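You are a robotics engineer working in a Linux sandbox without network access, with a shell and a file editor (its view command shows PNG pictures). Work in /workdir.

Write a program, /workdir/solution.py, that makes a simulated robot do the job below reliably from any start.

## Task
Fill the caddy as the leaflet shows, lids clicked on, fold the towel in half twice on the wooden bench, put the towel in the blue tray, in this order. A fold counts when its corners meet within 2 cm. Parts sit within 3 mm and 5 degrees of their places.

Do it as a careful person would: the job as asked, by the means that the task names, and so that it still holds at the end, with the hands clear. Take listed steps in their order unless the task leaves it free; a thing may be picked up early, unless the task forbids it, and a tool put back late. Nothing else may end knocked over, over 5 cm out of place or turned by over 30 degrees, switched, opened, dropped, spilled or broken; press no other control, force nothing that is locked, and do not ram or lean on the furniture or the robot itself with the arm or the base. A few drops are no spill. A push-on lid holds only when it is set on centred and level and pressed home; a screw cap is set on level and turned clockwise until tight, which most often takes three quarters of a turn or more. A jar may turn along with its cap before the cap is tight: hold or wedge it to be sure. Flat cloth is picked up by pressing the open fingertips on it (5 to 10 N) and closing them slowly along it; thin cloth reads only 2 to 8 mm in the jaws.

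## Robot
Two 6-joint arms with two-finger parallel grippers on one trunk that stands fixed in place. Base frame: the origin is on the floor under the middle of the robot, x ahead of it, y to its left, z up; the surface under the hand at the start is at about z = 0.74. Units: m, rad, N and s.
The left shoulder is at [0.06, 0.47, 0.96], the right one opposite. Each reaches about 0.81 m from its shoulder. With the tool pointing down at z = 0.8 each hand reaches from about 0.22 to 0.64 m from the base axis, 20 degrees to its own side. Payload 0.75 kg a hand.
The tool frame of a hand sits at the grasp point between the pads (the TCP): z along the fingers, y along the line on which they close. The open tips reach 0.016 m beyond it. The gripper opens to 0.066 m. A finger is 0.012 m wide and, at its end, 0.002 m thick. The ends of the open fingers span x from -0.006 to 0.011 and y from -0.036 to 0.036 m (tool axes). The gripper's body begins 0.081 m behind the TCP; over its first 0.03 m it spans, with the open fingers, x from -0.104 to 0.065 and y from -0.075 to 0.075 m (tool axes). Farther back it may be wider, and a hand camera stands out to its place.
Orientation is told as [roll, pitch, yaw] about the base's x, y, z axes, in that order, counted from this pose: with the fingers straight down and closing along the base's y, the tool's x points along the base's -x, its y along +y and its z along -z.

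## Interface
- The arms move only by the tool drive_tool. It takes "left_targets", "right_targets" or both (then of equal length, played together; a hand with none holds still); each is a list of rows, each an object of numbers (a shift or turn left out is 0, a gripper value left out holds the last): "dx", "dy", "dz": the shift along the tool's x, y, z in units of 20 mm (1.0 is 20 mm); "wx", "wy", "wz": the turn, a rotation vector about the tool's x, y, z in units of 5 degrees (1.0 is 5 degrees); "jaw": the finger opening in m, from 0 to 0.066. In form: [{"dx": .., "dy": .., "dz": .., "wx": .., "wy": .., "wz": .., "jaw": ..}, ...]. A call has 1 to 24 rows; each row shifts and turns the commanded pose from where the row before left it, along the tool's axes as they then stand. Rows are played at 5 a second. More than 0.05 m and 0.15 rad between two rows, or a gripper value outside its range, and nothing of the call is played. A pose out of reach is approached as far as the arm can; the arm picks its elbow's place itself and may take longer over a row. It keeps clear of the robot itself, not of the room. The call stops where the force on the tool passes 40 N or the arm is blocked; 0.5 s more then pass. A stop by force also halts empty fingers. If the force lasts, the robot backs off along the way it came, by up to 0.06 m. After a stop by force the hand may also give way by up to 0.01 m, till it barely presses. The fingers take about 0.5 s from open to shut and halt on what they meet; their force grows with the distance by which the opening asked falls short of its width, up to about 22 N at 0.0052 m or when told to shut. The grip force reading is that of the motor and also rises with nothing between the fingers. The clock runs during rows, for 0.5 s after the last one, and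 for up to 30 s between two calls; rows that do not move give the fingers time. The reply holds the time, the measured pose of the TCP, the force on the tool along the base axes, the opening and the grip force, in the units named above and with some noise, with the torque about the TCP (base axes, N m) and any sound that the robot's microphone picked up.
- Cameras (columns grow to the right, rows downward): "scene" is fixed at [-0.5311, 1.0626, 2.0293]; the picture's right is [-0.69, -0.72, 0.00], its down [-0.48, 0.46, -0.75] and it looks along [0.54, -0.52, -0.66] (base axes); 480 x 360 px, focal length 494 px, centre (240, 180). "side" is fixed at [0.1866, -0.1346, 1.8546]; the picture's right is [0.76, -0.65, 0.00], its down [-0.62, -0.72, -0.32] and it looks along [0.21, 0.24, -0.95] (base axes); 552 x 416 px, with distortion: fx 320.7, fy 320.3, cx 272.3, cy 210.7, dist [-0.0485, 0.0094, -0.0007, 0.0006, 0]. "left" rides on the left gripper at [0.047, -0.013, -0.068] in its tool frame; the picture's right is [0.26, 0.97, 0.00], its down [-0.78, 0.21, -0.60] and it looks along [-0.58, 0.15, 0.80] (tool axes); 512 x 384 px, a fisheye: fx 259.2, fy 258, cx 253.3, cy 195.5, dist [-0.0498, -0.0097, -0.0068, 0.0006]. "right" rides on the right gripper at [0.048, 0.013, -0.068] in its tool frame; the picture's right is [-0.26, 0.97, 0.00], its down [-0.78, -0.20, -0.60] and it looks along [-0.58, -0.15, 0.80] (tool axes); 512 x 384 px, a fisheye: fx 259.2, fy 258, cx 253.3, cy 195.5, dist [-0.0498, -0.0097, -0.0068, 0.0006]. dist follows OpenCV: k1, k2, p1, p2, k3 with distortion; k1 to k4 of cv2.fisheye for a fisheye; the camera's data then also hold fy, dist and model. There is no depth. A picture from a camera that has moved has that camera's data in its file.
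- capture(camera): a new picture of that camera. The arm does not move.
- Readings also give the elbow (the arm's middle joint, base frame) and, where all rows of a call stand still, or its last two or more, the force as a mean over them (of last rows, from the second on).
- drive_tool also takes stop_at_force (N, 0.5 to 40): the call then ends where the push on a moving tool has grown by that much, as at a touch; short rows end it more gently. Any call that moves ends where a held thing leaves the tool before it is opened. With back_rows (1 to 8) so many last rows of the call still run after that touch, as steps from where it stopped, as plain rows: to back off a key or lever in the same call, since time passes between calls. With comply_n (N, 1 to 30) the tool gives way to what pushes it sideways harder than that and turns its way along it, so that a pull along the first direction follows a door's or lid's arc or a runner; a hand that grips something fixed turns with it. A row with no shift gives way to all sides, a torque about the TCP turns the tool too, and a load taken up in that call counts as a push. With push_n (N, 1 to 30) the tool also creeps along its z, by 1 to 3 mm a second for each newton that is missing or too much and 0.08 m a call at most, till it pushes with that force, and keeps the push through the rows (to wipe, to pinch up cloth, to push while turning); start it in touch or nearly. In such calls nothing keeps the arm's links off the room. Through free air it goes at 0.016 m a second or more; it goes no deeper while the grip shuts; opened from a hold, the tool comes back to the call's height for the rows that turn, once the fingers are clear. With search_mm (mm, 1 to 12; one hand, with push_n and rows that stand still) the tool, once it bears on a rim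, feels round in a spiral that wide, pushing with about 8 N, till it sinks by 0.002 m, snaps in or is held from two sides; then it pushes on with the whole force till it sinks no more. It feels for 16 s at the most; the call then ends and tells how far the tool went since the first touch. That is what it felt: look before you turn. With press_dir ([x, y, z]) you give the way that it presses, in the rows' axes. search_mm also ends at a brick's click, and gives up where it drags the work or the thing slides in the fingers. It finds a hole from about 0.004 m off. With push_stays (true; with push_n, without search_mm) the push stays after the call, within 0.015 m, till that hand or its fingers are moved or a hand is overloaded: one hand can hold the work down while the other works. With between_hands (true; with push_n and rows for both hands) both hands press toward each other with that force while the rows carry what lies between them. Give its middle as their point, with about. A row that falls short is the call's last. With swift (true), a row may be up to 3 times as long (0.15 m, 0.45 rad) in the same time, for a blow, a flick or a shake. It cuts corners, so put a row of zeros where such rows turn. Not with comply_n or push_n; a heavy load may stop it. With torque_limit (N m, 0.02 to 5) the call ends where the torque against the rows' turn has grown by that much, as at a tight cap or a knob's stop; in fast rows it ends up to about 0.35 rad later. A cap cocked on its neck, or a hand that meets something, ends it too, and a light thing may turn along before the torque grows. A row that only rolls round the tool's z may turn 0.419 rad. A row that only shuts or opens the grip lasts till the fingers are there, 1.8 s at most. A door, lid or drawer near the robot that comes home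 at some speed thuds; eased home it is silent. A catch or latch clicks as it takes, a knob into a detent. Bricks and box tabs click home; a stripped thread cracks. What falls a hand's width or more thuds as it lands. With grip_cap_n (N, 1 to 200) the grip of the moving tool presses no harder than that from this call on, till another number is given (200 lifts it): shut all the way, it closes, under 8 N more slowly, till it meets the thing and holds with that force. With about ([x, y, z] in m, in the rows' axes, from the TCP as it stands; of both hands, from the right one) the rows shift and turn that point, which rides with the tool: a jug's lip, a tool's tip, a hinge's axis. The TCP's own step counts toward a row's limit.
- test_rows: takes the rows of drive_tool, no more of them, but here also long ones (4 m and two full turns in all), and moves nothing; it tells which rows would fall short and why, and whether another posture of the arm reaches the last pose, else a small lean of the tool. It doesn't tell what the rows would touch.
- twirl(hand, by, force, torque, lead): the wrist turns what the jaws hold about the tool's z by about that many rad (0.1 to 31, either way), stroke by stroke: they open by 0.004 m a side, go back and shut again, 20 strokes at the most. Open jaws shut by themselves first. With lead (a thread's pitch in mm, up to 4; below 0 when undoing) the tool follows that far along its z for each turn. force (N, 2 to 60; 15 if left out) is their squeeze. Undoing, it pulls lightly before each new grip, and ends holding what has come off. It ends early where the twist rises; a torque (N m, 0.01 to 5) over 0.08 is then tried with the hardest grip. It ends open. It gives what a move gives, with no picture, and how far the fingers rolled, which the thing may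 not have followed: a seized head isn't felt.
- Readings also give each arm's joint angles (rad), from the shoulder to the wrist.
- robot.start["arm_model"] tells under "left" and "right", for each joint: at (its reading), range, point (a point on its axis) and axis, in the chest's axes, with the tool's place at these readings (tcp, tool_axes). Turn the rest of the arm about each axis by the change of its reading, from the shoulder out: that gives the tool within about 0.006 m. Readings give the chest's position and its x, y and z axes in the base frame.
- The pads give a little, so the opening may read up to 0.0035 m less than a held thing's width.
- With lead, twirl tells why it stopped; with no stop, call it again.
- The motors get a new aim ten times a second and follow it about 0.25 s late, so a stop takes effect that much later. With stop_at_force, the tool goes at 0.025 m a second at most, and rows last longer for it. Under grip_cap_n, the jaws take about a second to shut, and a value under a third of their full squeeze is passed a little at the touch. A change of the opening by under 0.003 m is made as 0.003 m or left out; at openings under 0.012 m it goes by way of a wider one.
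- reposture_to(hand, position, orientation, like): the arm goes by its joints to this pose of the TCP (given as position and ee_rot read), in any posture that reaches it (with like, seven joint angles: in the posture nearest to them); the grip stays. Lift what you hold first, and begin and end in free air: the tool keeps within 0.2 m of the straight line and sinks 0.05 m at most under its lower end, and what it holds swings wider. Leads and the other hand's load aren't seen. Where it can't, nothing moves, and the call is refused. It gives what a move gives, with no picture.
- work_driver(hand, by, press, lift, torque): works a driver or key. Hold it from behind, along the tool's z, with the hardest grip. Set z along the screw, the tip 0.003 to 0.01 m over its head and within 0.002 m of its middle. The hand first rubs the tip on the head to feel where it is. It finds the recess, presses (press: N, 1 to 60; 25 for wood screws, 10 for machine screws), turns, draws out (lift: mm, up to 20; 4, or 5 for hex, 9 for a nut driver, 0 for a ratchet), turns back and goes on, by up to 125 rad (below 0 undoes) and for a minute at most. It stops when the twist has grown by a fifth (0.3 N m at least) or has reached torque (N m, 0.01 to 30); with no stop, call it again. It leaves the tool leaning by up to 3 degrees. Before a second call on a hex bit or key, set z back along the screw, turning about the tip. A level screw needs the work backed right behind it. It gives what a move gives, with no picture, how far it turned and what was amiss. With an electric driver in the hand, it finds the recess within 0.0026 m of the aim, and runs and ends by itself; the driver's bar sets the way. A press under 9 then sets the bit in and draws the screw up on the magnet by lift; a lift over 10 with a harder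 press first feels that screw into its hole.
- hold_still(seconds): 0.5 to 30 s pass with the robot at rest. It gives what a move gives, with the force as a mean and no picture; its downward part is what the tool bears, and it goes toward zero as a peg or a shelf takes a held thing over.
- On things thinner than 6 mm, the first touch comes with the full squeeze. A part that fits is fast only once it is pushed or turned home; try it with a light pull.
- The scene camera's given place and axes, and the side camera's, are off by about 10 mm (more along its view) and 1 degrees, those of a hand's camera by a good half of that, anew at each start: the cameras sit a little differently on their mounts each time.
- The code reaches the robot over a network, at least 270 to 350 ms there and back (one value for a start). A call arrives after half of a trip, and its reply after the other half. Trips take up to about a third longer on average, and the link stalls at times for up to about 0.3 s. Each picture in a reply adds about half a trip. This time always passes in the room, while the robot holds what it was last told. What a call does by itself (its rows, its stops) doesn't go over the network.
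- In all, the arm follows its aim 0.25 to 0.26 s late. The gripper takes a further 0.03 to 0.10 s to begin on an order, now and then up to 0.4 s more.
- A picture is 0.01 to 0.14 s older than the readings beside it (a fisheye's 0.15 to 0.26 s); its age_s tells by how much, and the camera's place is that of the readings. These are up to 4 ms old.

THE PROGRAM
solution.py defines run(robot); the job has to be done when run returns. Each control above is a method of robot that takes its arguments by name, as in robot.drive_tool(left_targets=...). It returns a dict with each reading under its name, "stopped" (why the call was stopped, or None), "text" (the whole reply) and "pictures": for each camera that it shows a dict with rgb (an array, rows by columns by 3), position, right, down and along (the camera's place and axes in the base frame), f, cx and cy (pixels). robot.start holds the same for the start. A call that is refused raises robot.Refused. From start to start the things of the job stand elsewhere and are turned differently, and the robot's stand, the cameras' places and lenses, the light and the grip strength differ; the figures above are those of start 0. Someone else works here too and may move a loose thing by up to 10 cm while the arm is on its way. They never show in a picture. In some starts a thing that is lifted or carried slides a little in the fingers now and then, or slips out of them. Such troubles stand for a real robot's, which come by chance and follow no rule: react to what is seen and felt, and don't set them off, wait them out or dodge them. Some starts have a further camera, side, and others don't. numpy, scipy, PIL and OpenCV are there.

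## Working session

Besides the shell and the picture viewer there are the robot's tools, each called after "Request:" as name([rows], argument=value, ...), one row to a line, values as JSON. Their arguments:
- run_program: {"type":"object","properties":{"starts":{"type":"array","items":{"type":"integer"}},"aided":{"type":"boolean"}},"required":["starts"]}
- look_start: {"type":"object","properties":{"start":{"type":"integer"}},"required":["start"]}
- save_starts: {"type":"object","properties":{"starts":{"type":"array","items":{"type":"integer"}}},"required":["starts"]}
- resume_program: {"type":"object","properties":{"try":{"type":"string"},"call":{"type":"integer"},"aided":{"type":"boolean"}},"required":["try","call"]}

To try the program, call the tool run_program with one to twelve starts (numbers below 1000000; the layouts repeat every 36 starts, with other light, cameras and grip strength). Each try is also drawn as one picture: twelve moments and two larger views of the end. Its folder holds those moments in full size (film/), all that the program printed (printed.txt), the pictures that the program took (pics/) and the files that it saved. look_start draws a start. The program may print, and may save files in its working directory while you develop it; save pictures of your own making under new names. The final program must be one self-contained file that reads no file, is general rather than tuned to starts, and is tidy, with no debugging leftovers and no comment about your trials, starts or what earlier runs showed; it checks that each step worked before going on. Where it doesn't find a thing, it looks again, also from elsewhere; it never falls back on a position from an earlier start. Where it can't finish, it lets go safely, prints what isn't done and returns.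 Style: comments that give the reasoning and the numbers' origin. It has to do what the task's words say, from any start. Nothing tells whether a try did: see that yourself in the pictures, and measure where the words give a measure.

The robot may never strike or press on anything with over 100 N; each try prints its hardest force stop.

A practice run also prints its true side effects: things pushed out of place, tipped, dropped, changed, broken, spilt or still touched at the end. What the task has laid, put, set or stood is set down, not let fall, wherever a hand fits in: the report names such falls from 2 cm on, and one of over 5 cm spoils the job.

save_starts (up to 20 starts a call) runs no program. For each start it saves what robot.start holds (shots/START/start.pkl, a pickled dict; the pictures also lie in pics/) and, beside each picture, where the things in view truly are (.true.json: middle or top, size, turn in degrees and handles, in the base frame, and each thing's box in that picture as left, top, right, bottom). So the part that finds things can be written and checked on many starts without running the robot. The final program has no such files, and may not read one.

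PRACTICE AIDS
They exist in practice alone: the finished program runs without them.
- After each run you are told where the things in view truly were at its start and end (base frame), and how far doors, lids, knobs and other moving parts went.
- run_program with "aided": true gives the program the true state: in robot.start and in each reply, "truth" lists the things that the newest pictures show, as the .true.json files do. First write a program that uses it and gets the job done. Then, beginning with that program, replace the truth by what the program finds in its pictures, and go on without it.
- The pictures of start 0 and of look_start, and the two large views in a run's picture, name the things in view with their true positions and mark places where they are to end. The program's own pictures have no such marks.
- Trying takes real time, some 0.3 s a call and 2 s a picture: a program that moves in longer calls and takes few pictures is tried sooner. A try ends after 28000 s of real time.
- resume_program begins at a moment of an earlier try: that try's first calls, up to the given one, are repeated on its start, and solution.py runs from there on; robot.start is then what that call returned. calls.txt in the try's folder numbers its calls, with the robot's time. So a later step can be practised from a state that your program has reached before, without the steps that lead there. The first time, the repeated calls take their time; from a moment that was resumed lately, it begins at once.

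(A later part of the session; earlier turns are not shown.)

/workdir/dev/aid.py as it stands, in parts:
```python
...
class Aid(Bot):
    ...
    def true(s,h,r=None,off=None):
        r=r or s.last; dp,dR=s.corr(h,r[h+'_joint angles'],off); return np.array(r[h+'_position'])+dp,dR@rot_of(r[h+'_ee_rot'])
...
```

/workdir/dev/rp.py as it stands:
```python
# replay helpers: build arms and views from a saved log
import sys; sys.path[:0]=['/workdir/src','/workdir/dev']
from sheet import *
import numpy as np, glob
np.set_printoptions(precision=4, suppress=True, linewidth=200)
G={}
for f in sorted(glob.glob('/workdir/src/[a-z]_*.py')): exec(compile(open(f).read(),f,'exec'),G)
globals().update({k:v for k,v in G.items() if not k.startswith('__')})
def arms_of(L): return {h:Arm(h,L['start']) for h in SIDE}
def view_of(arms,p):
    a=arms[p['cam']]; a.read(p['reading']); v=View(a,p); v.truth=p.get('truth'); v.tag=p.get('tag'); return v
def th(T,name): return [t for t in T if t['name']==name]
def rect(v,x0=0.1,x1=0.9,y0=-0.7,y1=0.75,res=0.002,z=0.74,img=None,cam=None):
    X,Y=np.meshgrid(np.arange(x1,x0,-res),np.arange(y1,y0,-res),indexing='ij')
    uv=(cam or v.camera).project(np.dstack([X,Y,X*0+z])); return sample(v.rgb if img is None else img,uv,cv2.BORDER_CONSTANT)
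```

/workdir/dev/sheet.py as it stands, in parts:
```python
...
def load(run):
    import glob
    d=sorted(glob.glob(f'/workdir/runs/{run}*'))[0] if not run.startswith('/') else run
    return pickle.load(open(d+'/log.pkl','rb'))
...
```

Request:
run_program(starts=[0,1,2], aided=true)

```text
start 0: the program ran to its end; ended at 202 s after 120 calls; force stops 0; side effects: syrup bottle small is still touched; picture: runs/030_start0/film.png
truly, at the start (base frame, m): topping caddy middle [0.378, 0.372, 0.755], turned -93.0 degrees; syrup bottle middle [0.579, 0.334, 0.799], turned -173.0 degrees; oil bottle middle [0.547, 0.628, 0.799], turned -78.0 degrees; sugar shaker middle [0.42, 0.554, 0.772], turned -99.0 degrees; cocoa shaker middle [0.645, 0.557, 0.772], turned 7.0 degrees; bottle lid middle [0.398, 0.484, 0.757], turned -155.0 degrees; bottle lid middle [0.356, 0.554, 0.757], turned 43.0 degrees; shaker lid middle [0.754, 0.345, 0.747], turned -170.0 degrees; shaker lid middle [0.609, 0.406, 0.747], turned -11.0 degrees; towel middle [0.452, 0.054, 0.741], its own corners [[0.286, -0.179, 0.741], [0.604, -0.183, 0.741], [0.611, 0.279, 0.741], [0.294, 0.282, 0.743]], 100% lying open; wooden bench top [0.56, 0.05, 0.74], turned -90.0 degrees; blue tray top [0.415, -0.315, 0.745], turned -90.0 degrees; blue tray middle [0.415, -0.315, 0.755], turned -90.0 degrees
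truly, at the end (base frame, m): topping caddy middle [0.371, 0.379, 0.755], turned -89.0 degrees; syrup bottle middle [0.4, 0.41, 0.836], turned -163.0 degrees; oil bottle middle [0.547, 0.628, 0.799], turned -78.0 degrees; sugar shaker middle [0.42, 0.554, 0.772], turned -99.0 degrees; cocoa shaker middle [0.645, 0.557, 0.772], turned 7.0 degrees; bottle lid middle [0.398, 0.484, 0.757], turned -155.0 degrees; bottle lid middle [0.356, 0.554, 0.757], turned 43.0 degrees; shaker lid middle [0.754, 0.345, 0.747], turned -170.0 degrees; shaker lid middle [0.609, 0.406, 0.747], turned -11.0 degrees; towel middle [0.452, 0.054, 0.741], its own corners [[0.286, -0.179, 0.741], [0.604, -0.183, 0.741], [0.611, 0.279, 0.741], [0.294, 0.282, 0.743]], 100% lying open; wooden bench top [0.56, 0.05, 0.74], turned -90.0 degrees; blue tray top [0.415, -0.315, 0.745], turned -90.0 degrees; blue tray middle [0.415, -0.315, 0.755], turned -90.0 degrees

start 1: the program ran to its end; ended at 235 s after 125 calls; force stops 0; side effects: sugar shaker small is still touched; picture: runs/030_start1/film.png
truly, at the start (base frame, m): topping caddy middle [0.336, 0.405, 0.755], turned -89.0 degrees; syrup bottle middle [0.757, 0.385, 0.799], turned -43.0 degrees; oil bottle middle [0.587, 0.401, 0.799], turned 126.0 degrees; sugar shaker middle [0.555, 0.505, 0.772], turned 92.0 degrees; cocoa shaker middle [0.484, 0.4, 0.772], turned -149.0 degrees; bottle lid middle [0.525, 0.315, 0.757], turned 18.0 degrees; bottle lid middle [0.649, 0.578, 0.757], turned 133.0 degrees; shaker lid middle [0.278, 0.556, 0.747], turned -27.0 degrees; shaker lid middle [0.446, 0.489, 0.747], turned 150.0 degrees; towel middle [0.452, 0.054, 0.741], its own corners [[0.286, -0.179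, 0.741], [0.604, -0.183, 0.741], [0.611, 0.279, 0.741], [0.294, 0.282, 0.743]], 100% lying open; wooden bench top [0.56, 0.05, 0.74], turned -90.0 degrees; blue tray top [0.415, -0.315, 0.745], turned -90.0 degrees; blue tray middle [0.415, -0.315, 0.755], turned -90.0 degrees
truly, at the end (base frame, m): topping caddy middle [0.342, 0.407, 0.755], turned -93.0 degrees; syrup bottle middle [0.757, 0.385, 0.799], turned -43.0 degrees; oil bottle middle [0.587, 0.401, 0.799], turned 126.0 degrees; sugar shaker middle [0.313, 0.44, 0.81], turned 112.0 degrees; cocoa shaker middle [0.484, 0.4, 0.772], turned -149.0 degrees; bottle lid middle [0.525, 0.315, 0.757], turned 18.0 degrees; bottle lid middle [0.649, 0.578, 0.757], turned 133.0 degrees; shaker lid middle [0.278, 0.556, 0.747], turned -27.0 degrees; shaker lid middle [0.446, 0.489, 0.747], turned 150.0 degrees; towel middle [0.452, 0.054, 0.741], its own corners [[0.286, -0.179, 0.741], [0.604, -0.183, 0.741], [0.611, 0.279, 0.741], [0.294, 0.282, 0.743]], 100% lying open; wooden bench top [0.56, 0.05, 0.74], turned -90.0 degrees; blue tray top [0.415, -0.315, 0.745], turned -90.0 degrees; blue tray middle [0.415, -0.315, 0.755], turned -90.0 degrees; topping set leaflet middle [0.749, 0.013, 0.873], turned -94.0 degrees

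start 2: the program ran to its end; ended at 255 s after 133 calls; force stops 0; side effects: cocoa shaker small is still touched; picture: runs/030_start2/film.png
truly, at the start (base frame, m): topping caddy middle [0.423, 0.366, 0.755], turned -88.0 degrees; syrup bottle middle [0.606, 0.498, 0.799], turned -50.0 degrees; oil bottle middle [0.54, 0.392, 0.799], turned 175.0 degrees; sugar shaker middle [0.693, 0.428, 0.772], turned 12.0 degrees; cocoa shaker middle [0.63, 0.382, 0.772], turned 100.0 degrees; bottle lid middle [0.324, 0.53, 0.757], turned -134.0 degrees; bottle lid middle [0.424, 0.567, 0.757], turned 80.0 degrees; shaker lid middle [0.526, 0.541, 0.747], turned 5.0 degrees; shaker lid middle [0.57, 0.312, 0.747], turned -76.0 degrees; towel middle [0.452, 0.054, 0.741], its own corners [[0.286, -0.179, 0.741], [0.604, -0.183, 0.741], [0.611, 0.279, 0.741], [0.294, 0.282, 0.743]], 100% lying open; wooden bench top [0.56, 0.05, 0.74], turned -90.0 degrees; blue tray top [0.415, -0.315, 0.745], turned -90.0 degrees; blue tray middle [0.415, -0.315, 0.755], turned -90.0 degrees
truly, at the end (base frame, m): topping caddy middle [0.415, 0.374, 0.755], turned -93.0 degrees; syrup bottle middle [0.606, 0.498, 0.799], turned -50.0 degrees; oil bottle middle [0.54, 0.392, 0.799], turned 175.0 degrees; sugar shaker middle [0.693, 0.428, 0.772], turned 12.0 degrees; cocoa shaker middle [0.379, 0.344, 0.807], turned 81.0 degrees; bottle lid middle [0.324, 0.53, 0.757], turned -134.0 degrees; bottle lid middle [0.424, 0.567, 0.757], turned 80.0 degrees; shaker lid middle [0.526, 0.541, 0.747], turned 5.0 degrees; shaker lid middle [0.57, 0.312, 0.747], turned -76.0 degrees; towel middle [0.452, 0.054, 0.741], its own corners [[0.286, -0.179, 0.741],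 [0.604, -0.183, 0.741], [0.611, 0.279, 0.741], [0.294, 0.282, 0.743]], 100% lying open; wooden bench top [0.56, 0.05, 0.74], turned -90.0 degrees; blue tray top [0.415, -0.315, 0.745], turned -90.0 degrees; blue tray middle [0.415, -0.315, 0.755], turned -90.0 degrees; topping set leaflet middle [0.761, 0.103, 0.873], turned -96.0 degrees
```

```bash
cd /workdir; for s in 0 1 2; do echo start $s; grep -E "##|STOPPED" runs/030_start$s/out.txt | cut -c1-220 | sed 's/  */ /g' | tr '\n' '|' | sed 's/|## off/\n## off/g; s/## //g' | cut -c1-520; echo; done
```

```text
start 0
off [0. 0. 0.]| above [ 1. -0.4 3. ] [ 1.2 -1.7 1.3]| -1 [-0.2 0.6 -0.9] [ 0.8 -0.8 1.3]| -5 [ 0.3 0.4 -5.1] [ 0.4 -0.3 2.9]
off [-0. 0. 0.]| above [-0.1 0.2 2.8] [ 1.3 -0.3 1.7]| -1 [-0.4 -0.1 -1. ] [1.4 1.3 2.6]| -5 [-1.4 -0.4 -6.1] [-1.1 -0.5 1.6]
off [-0.1 -2. 0. ]| above [ 0.3 -2.2 3. ] [ 1.9 -0.8 1.5]| -1 [ 0.4 -1.6 -0.4] [-1.2 1.1 1.3]| -5 [-0.3 -0.6 -3.9] [0.5 0.2 2. ]
off [ 2. -0.1 0. ]| above [1.2 0.6 2.3] [-1.7 0.5 1.2]| -1 [ 1.4 0.6 -0.2] [-0.8 1.1 4.3]| -5 [ 1.3 -0.1 -4.8] [-0.8 0. 2.9]
off [0.1 2. 0. ]| above [-1.6 1.7 2.5] [-1.2 -0.4 0.1]| -1 [-0.1 1.3 -0.2] [-5.8 2.2 2.6]| -5 [ 1.4 0.3 -4.3] [ 0.6 -0.7 2.6]
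off [-2. 0.1 0. ]| above [-1.5 0.4 3.2] [ 0.8 -0.5 2.1]| -1 [-1.6 -0.2 -0.6] [-0.2 -1.4 1.8]| -5 [-1.6 -0.5 -3.5] [ 1. -0.5 1.9]
off [-0.2 -3.5 0. ]| above [ 0.3 -3.1 2.8] [ 1.3 -1.4 1.9]| -1 [ 0.1 -3. 0.9] [2.2 1.2 6.4]| -5 [ 1.9 -2.9 0.8] [-4.6 1.6 13.9]|[87] STOPPED stopped in row 2 (left hand): it sank and bears again, or is held from two sides; the commanded pose is now the measured one| search [ 0.3 0.4 -20.5] [ 1.5 -0.2 0.6]| dt 4.6 ['the left tool went since the first touch: [-0.0014, 0.002, -0.0215]'] stopped in row 2 (left hand): it sank and bears again, or is held from two sides; the commanded pose is now the measured one|[88] in 
off [ 3.5 -0.2 0. ]| above [ 4.1 -0.2 3.4] [1.7 0.5 2.2]| -1 [ 4.3 -1. 0.4] [-1.8 -1.4 5.5]| -5 [ 4.9 -0.9 0.1] [-7.7 1.8 15.9]|[98] STOPPED stopped in row 2 (left hand): it sank and bears again, or is held from two sides; the commanded pose is now the measured one| search [ 0.6 4.9 -22. ] [0. 0. 4.1]| dt 12.7 ['the left tool went since the first touch: [-0.0058, 0.006, -0.0223]'] stopped in row 2 (left hand): it sank and bears again, or is held from two sides; the commanded pose is now the measured one|[99] in syr
off [0.2 3.5 0. ]| above [-0.3 3.5 2. ] [-4.1 0.8 0.5]| -1 [1.5 3.3 0.4] [-0.3 1.2 4.5]| -5 [4.1 3. 0.5] [-3.9 0.3 13.9]|[109] STOPPED stopped in row 2 (left hand): it sank and bears again, or is held from two sides; the commanded pose is now the measured one| search [ 2.9 -1.3 -21.4] [-0.1 -0.2 3.2]| dt 10.7 ['the left tool went since the first touch: [-0.0029, -0.0029, -0.0222]'] stopped in row 2 (left hand): it sank and bears again, or is held from two sides; the commanded pose is now the measured one|[110] in s
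off [-3.5 0.2 0. ]| above [-4.1 0.3 2. ] [-3.9 2.4 0.5]| -1 [-2.1 -0.1 -0.1] [ 0.4 -0.2 2.5]| -5 [-2.1 -0.7 -3.9] [ 1.3 -1. 1.6]|

start 1
off [-0. 0. 0.]| above [ 0.6 -0.8 2.8] [-0.6 0. 3.2]| -1 [ 0.7 -0.7 0.1] [ 0.5 -1.3 3.4]| -5 [ 0.3 -0.6 -4.4] [1.1 0.6 2.9]
off [-0. -0. 0.]| above [ 0.4 -1.2 3.5] [ 0.8 -0.7 3.6]| -1 [-0.3 0.6 -1.2] [ 0.9 -0.7 3.7]| -5 [ 0.1 -0.5 -5.6] [ 1.2 -0.9 1.8]
off [ 1. -1.7 0. ]| above [ 1.3 -1.9 2.9] [ 0.7 -0.8 2.3]| -1 [-0.2 -1. -1.3] [0.4 0.3 4.3]| -5 [-0.2 -1.4 -4.9] [0.3 1.9 2.8]
off [1.7 1. 0. ]| above [1.1 1.6 2.4] [1.9 1.2 3.2]| -1 [3. 1.3 0.4] [0.4 1.4 5. ]| -5 [ 3.4 1.4 -0.1] [-7. 0.8 24.3]|[61] STOPPED stopped in row 2 (left hand): it sank and bears again, or is held from two sides; the commanded pose is now the measured one| search [ 4.1 -0.3 -20.3] [0.5 0.4 1.1]| dt 5.8 ['the left tool went since the first touch: [-0.0012, 0.0, -0.0208]'] stopped in row 2 (left hand): it sank and bears again, or is held from two sides; the commanded pose is now the measured one|[62] in sugar shaker 
off [-1. 1.7 0. ]| above [-1. 0.5 2.5] [ 0.4 -1.1 3.2]| -1 [-0.4 1.5 -0.3] [-4.7 -4.1 13.6]| -5 [ 1.2 1.2 -0.9] [-12.2 -3.1 24.2]|[72] STOPPED stopped in row 2 (left hand): it sank and bears again, or is held from two sides; the commanded pose is now the measured one| search [ 2.1 -0.4 -22.4] [-1. 0.4 2.5]| dt 11.1 ['the left tool went since the first touch: [-0.0002, -0.0024, -0.021]'] stopped in row 2 (left hand): it sank and bears again, or is held from two sides; the commanded pose is now the measured one|[73] 
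off [-1.7 -1. 0. ]| above [-2.5 -1.6 3.5] [-0.1 -1.7 0.3]| -1 [-1.6 -0.3 -0.9] [1.3 1.1 2.7]| -5 [-2. -1. -5.3] [ 0.1 -1.2 2.9]
off [ 1.8 -3. 0. ]| above [ 2. -4.1 3.4] [ 0.6 -1.4 2.8]| -1 [ 2.7 -3.7 0.4] [-1. -1.7 6.3]| -5 [ 5.5 -3. -0.1] [-6.3 -0.5 18.3]|[92] STOPPED stopped in row 2 (left hand): it sank and bears again, or is held from two sides; the commanded pose is now the measured one| search [ 1. 3.1 -22.3] [-3.2 -0.3 3.4]| dt 14.0 ['the left tool went since the first touch: [-0.0042, 0.0059, -0.022]'] stopped in row 2 (left hand): it sank and bears again, or is held from two sides; the commanded pose is now the measured one|[93] in
off [3. 1.8 0. ]| above [3. 2.9 2.9] [1.1 0.5 2. ]| -1 [4. 1.6 0.3] [0.3 0.8 4.6]| -5 [ 6.9 2.3 -0.2] [-5.9 0.9 17.9]| search [-1.4 6.2 -0.6] [ 0. -3. 8.6]| dt 17.0 ['the left tool went since the first touch: [-0.0088, 0.0048, -0.0004]'] None|[104] in sugar shaker q=0.00 tilt=[-1.2 1. ] err [-6.2 -0.6 -1.4] true [0.315, 0.441, 0.802] tilt 3|[104] caddy caddy q=0.00 tilt=[0. 0.] err [-3.1 -5. -1.5] true [0.344, 0.406, 0.755] tilt 0
off [-1.8 3. 0. ]| above [-2.4 3.3 2.7] [1.3 0.6 2.7]| -1 [-0.2 3.6 0.5] [-1.3 0.1 8.2]| -5 [ 2.1 3.6 -0.4] [-5. 0.7 17.1]| search [-1.1 15.4 -0. ] [-2.7 -3. 8.4]| dt 12.4 ['the left tool went since the first touch: [-0.0035, 0.0124, 0.0]'] None|[115] in sugar shaker q=0.00 tilt=[-0.6 0.1] err [-4.8 -0.3 -1.1] true [0.313, 0.456, 0.802] tilt 0|[115] caddy caddy q=0.00 tilt=[0. 0.] err [-5. -1.2 -1.6] true [0.343, 0.408, 0.755] tilt 0
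off [-3. -1.8 0. ]| above [-3.4 -1.6 3.4] [1.3 1.6 1.5]| -1 [-2.7 -1.4 -1.4] [1.9 0.2 2.5]| -5 [-3. -1.6 -5.3] [1.1 0.2 2. ]|

start 2
off [-0. 0. 0.]| above [-0.4 -0.1 2.1] [ 1.3 -2.3 1.7]| -1 [0.5 0.1 0.3] [-0.2 1.1 6.2]| -5 [-0.6 -0.7 -4.1] [ 0.7 -1.5 1.9]
off [-0. -0. 0.]| above [ 0.4 -1.2 3.7] [-1.3 -0.1 1.2]| -1 [ 0.1 0.7 -0.7] [-0.9 -1. 2.4]| -5 [-0.3 1.1 -5.3] [ 0.6 -1. 3.3]
off [ 0.1 -2. 0. ]| above [-0.1 -2.4 2.6] [ 1. -2.1 3. ]| -1 [-0.9 -0.9 -1.1] [ 0.9 -0.8 2.2]| -5 [-0.6 -0.9 -4.7] [ 1.3 -0.5 3.8]
off [2. 0.1 0. ]| above [ 2.7 -0.3 3.7] [1.5 0.6 3.2]| -1 [ 2.9 -0.2 1.3] [-0.4 0.9 6.6]| -5 [ 3.3 -0.1 1.1] [-6.4 1.8 17.7]|[69] STOPPED stopped in row 2 (left hand): it sank and bears again, or is held from two sides; the commanded pose is now the measured one| search [ -0.3 -0.8 -20.8] [-1.6 0.6 1.4]| dt 11.2 ['the left tool went since the first touch: [-0.0061, 0.0001, -0.0218]'] stopped in row 2 (left hand): it sank and bears again, or is held from two sides; the commanded pose is now the measured one|[70] in 
off [-0.1 2. 0. ]| above [-1.3 2.2 2.2] [-4.9 0.3 0.7]| -1 [1.7 2.1 1.1] [-0.2 -0.5 5.3]| -5 [4.5 1.2 1.4] [-2.6 0. 13.9]|[80] STOPPED stopped in row 2 (left hand): it sank and bears again, or is held from two sides; the commanded pose is now the measured one| search [ -3. 0.8 -19.3] [0.8 0.9 1.4]| dt 10.8 ['the left tool went since the first touch: [-0.0069, 0.0022, -0.0209]'] stopped in row 2 (left hand): it sank and bears again, or is held from two sides; the commanded pose is now the measured one|[81] in cocoa 
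off [-2. -0.1 0. ]| above [-2.7 -0.5 2.7] [-3.5 1.5 1. ]| -1 [-1.9 -0.1 -1.2] [ 1.2 -1.4 2.9]| -5 [-1.5 -0.1 -4.5] [ 0.5 -1.2 3.3]
off [ 0.1 -3.5 0. ]| above [ 0.1 -3.7 2.8] [ 1.3 -0.4 4. ]| -1 [ 2.1 -4.3 1.2] [0.6 0.3 9.6]| -5 [ 3.9 -4.8 1.1] [-2.3 2.5 15.5]|[100] STOPPED stopped in row 2 (left hand): it sank and bears again, or is held from two sides; the commanded pose is now the measured one| search [ 2.8 7.3 -21. ] [-1.4 0.8 1.4]| dt 12.4 ['the left tool went since the first touch: [-0.0034, 0.0125, -0.022]'] stopped in row 2 (left hand): it sank and bears again, or is held from two sides; the commanded pose is now the measured one|[101] 
off [3.5 0.1 0. ]| above [1.5 1.4 2.3] [-4.3 4.5 1.9]| -1 [ 6.9 -0.9 1.1] [ 0.5 -1.4 6.5]| -5 [ 9.5 -1.9 1.1] [-5.3 -0.5 15.5]| search [ 9.5 16.7 1.5] [-3.3 -0.2 5.7]| dt 16.1 ['the left tool went since the first touch: [0.0004, 0.019, 0.0002]'] None|[112] in cocoa shaker q=0.00 tilt=[-0.9 0.8] err [-0.5 -2.1 1.5] true [0.396, 0.362, 0.802] tilt 1|[112] caddy caddy q=0.00 tilt=[0. 0.] err [ 0.2 -2.7 -0.2] true [0.418, 0.375, 0.755] tilt 0
off [-0.1 3.5 0. ]| above [-0.5 2.5 3.4] [1.7 0.1 3. ]| -1 [0.1 3.4 0.9] [-0.8 -0.7 12.3]| -5 [3.7 1.2 0.9] [-2.1 0. 11.3]|[122] STOPPED stopped in row 2 (left hand): it sank and bears again, or is held from two sides; the commanded pose is now the measured one| search [ -4. 2. -19.2] [ 3.5 -1.3 1.1]| dt 10.8 ['the left tool went since the first touch: [-0.0062, 0.0022, -0.0204]'] stopped in row 2 (left hand): it sank and bears again, or is held from two sides; the commanded pose is now the measured one|[123] in co
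off [-3.5 -0.1 0. ]| above [-4.1 0.3 3.8] [-2.4 1.3 3.3]| -1 [-2.6 -0.1 -1.6] [ 0.2 -0.6 3.3]| -5 [-2.6 0.2 -5.4] [ 1.2 -1.1 2.6]|
```

```bash
cd /workdir; cat dev/q10.py; cat dev/pp.py; cat dev/lay.py | head -30; python - <<'EOF'
import pickle,json,glob,numpy as np
E=[]
for s in range(36):
    T={}
    for f in glob.glob(f'/workdir/shots/{s}/pics/*.true.json'):
        d=json.load(open(f)); d=d if isinstance(d,list) else d.get('things',d)
        for t in d: T.setdefault(t['name'],t)
    C=np.array(T['towel']['own_corners']); b=[t for k,t in T.items() if 'bench' in k][0]
    E.append((C[:,1].max(),C[:,0].min(),C[:,0].max(),*(b.get('top') or b.get('centre'))[:2]))
E=np.array(E); print(E.min(0),E.max(0))
EOF
```

```text
from pp import *
import time
L=load('022_start27'); arms=arms_of(L); a=arms['left']
for n in range(36):
    T=pickle.load(open(f'/workdir/shots/{n}/start.pkl','rb')) if 0 else None
import json
for n in range(36):
    T={}
    for f in glob.glob(f'/workdir/shots/{n}/pics/*.true.json'):
        J=json.load(open(f)); J=J if isinstance(J,list) else J.get('things',J)
        for t in J: T[(t['name'],tuple(t.get('centre',t.get('top'))))]=t
    T=list(T.values()); S=solids(T); kit=Kit(); kit.caddy=[s for s in S if s.name=='caddy'][0]
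    lf=th(T,'topping set leaflet'); kit.leaflet=Leaflet(at_height(lf[0]['centre'],.74),about_z((lf[0]['yaw']+90)*DEG)) if lf else None
    for it in kit.items:
        c=[s for s in S if s.name==it.part.name and all(s is not k for k in kit.loose.values())]
        if c: kit.loose[it]=c[0]
    out=[]; t0=time.time(); G['print']=lambda *a:out.append(a)
    for it in kit.items:
        if it in kit.loose:
            try: y,l=plan_grip(a,kit,it); m,sy=set_yaw(a,kit,it,l); o=out.pop(); out.append(f"{o[3]:.0f}:{o[4][0]:.0f}/{o[4][1]:.0f}>{m*1000:.0f}:{wrap(sy-angle_of(kit.caddy.axes[:,0]))/DEG:.0f}")
            except Trouble as e: o=out.pop(); out.append(f'FAIL{o[2][:2]}')
            del kit.loose[it]
        else: out.append('?')
        it.home=True
    print(n,'L' if lf else '-',*out,f'{time.time()-t0:.0f}s',flush=True)
from rp import *
KINDS={'syrup bottle':(BOTTLE,'orange'),'oil bottle':(BOTTLE,'yellow'),'sugar shaker':(SHAKER,'white'),'cocoa shaker':(SHAKER,'brown'),'bottle lid':(BOTTLE_LID,'red'),'shaker lid':(SHAKER_LID,'blue')}
def solids(T):
    out=[]
    for t in T:
        if t['name'] in KINDS:
            p=Part(t['name'],*KINDS[t['name']]); out.append(p.at(np.array(t['centre'])-UP*p.height/2))
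        elif t['name']=='topping caddy': out.append(Caddy(at_height(t['centre'],0.74),about_z((t['yaw']+90)*DEG)))
    return out
def overlay(v,items,scale=4,pad=12,box=None):
    P=np.vstack([i[0] for i in items]); lo=np.maximum(P.min(0)-pad,0).astype(int); hi=np.minimum(P.max(0)+pad,[511,383]).astype(int)
    if box: scale=min(box/(hi-lo+1).max(),8)
    im=cv2.resize(v.rgb[lo[1]:hi[1]+1,lo[0]:hi[0]+1],None,fx=scale,fy=scale,interpolation=cv2.INTER_CUBIC)
    for px,n,miss,sure in items:
        for p,m,s in zip(px,miss,sure):
            q=((p-lo+0.5)*scale-0.5)*8; cv2.circle(im,(int(q[0]),int(q[1])),9,(0,255,0) if s and abs(m)<0.8 else (255,0,255),-1,shift=3)
    return im
def old_views(run):
    L=load(run); arms=arms_of(L); P=[p for p in L['pics'] if p['cam']=='left']
    V=[view_of(arms,p) for p in P]; 
    calibrate([v for v in V if v.tag=='cal'] or V)
    for v in V:
        if v.tag!='cal': v.place(v.arm.skew(v.joints)@v.reading[1])
    return V
def cached(f):
    D=pickle.load(open(f,'rb')); V=[]
    for d in D['views']:
        v=View.__new__(View); v.rgb,v.hidden,v.wood,v.tag,v.name=d['rgb'],d['hidden'],d['wood'],d['tag'],d['arm']; v.camera=Camera(d['lens'],d['p'],d['R']); v.truth=D['truth']
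        logs=np.log(cv2.GaussianBlur(v.rgb.astype(np.float32),(0,0),0.8)+8); v.tint=(np.dstack([logs[...,0]-logs[...,1],logs[...,2]-logs[...,1],logs.mean(-1)])-v.wood).astype(np.float32); V.append(v)
    return V
def cache_files():
    F={}
    for f in sorted(glob.glob('/workdir/dev/cache/*.pkl')): F[int(f.split('start')[-1][:-4])]=f
    return dict(sorted(F.items()))
import json,glob,numpy as np
for s in range(36):
    th={}
    for f in sorted(glob.glob(f'shots/{s}/pics/*.true.json')):
        for t in json.load(open(f))['things']: th.setdefault(t['name'],{}).update(t)
    C=np.array(th['towel']['corners'])[:, :2]; T=th['blue tray']; cad=th['topping caddy']; b=th['wooden bench']
    T=T.get('centre',T.get('top')); c=C.mean(0)
    print(s,'fr %.2f'%(b['top'][0]-0.33),'tw %.2f %.2f'%tuple(c),'y %.2f %.2f'%(C[:,1].min(),C[:,1].max()),'tray %.3f %.3f'%tuple(T[:2]),'gap %.0f'%(1000*(C[:,1].min()-T[1]-0.108)),'cad %.2f %.2f'%tuple(cad['centre'][:2]))
[ 0.173  0.224  0.547  0.51  -0.05 ] [0.301 0.371 0.717 0.61  0.05 ]
```

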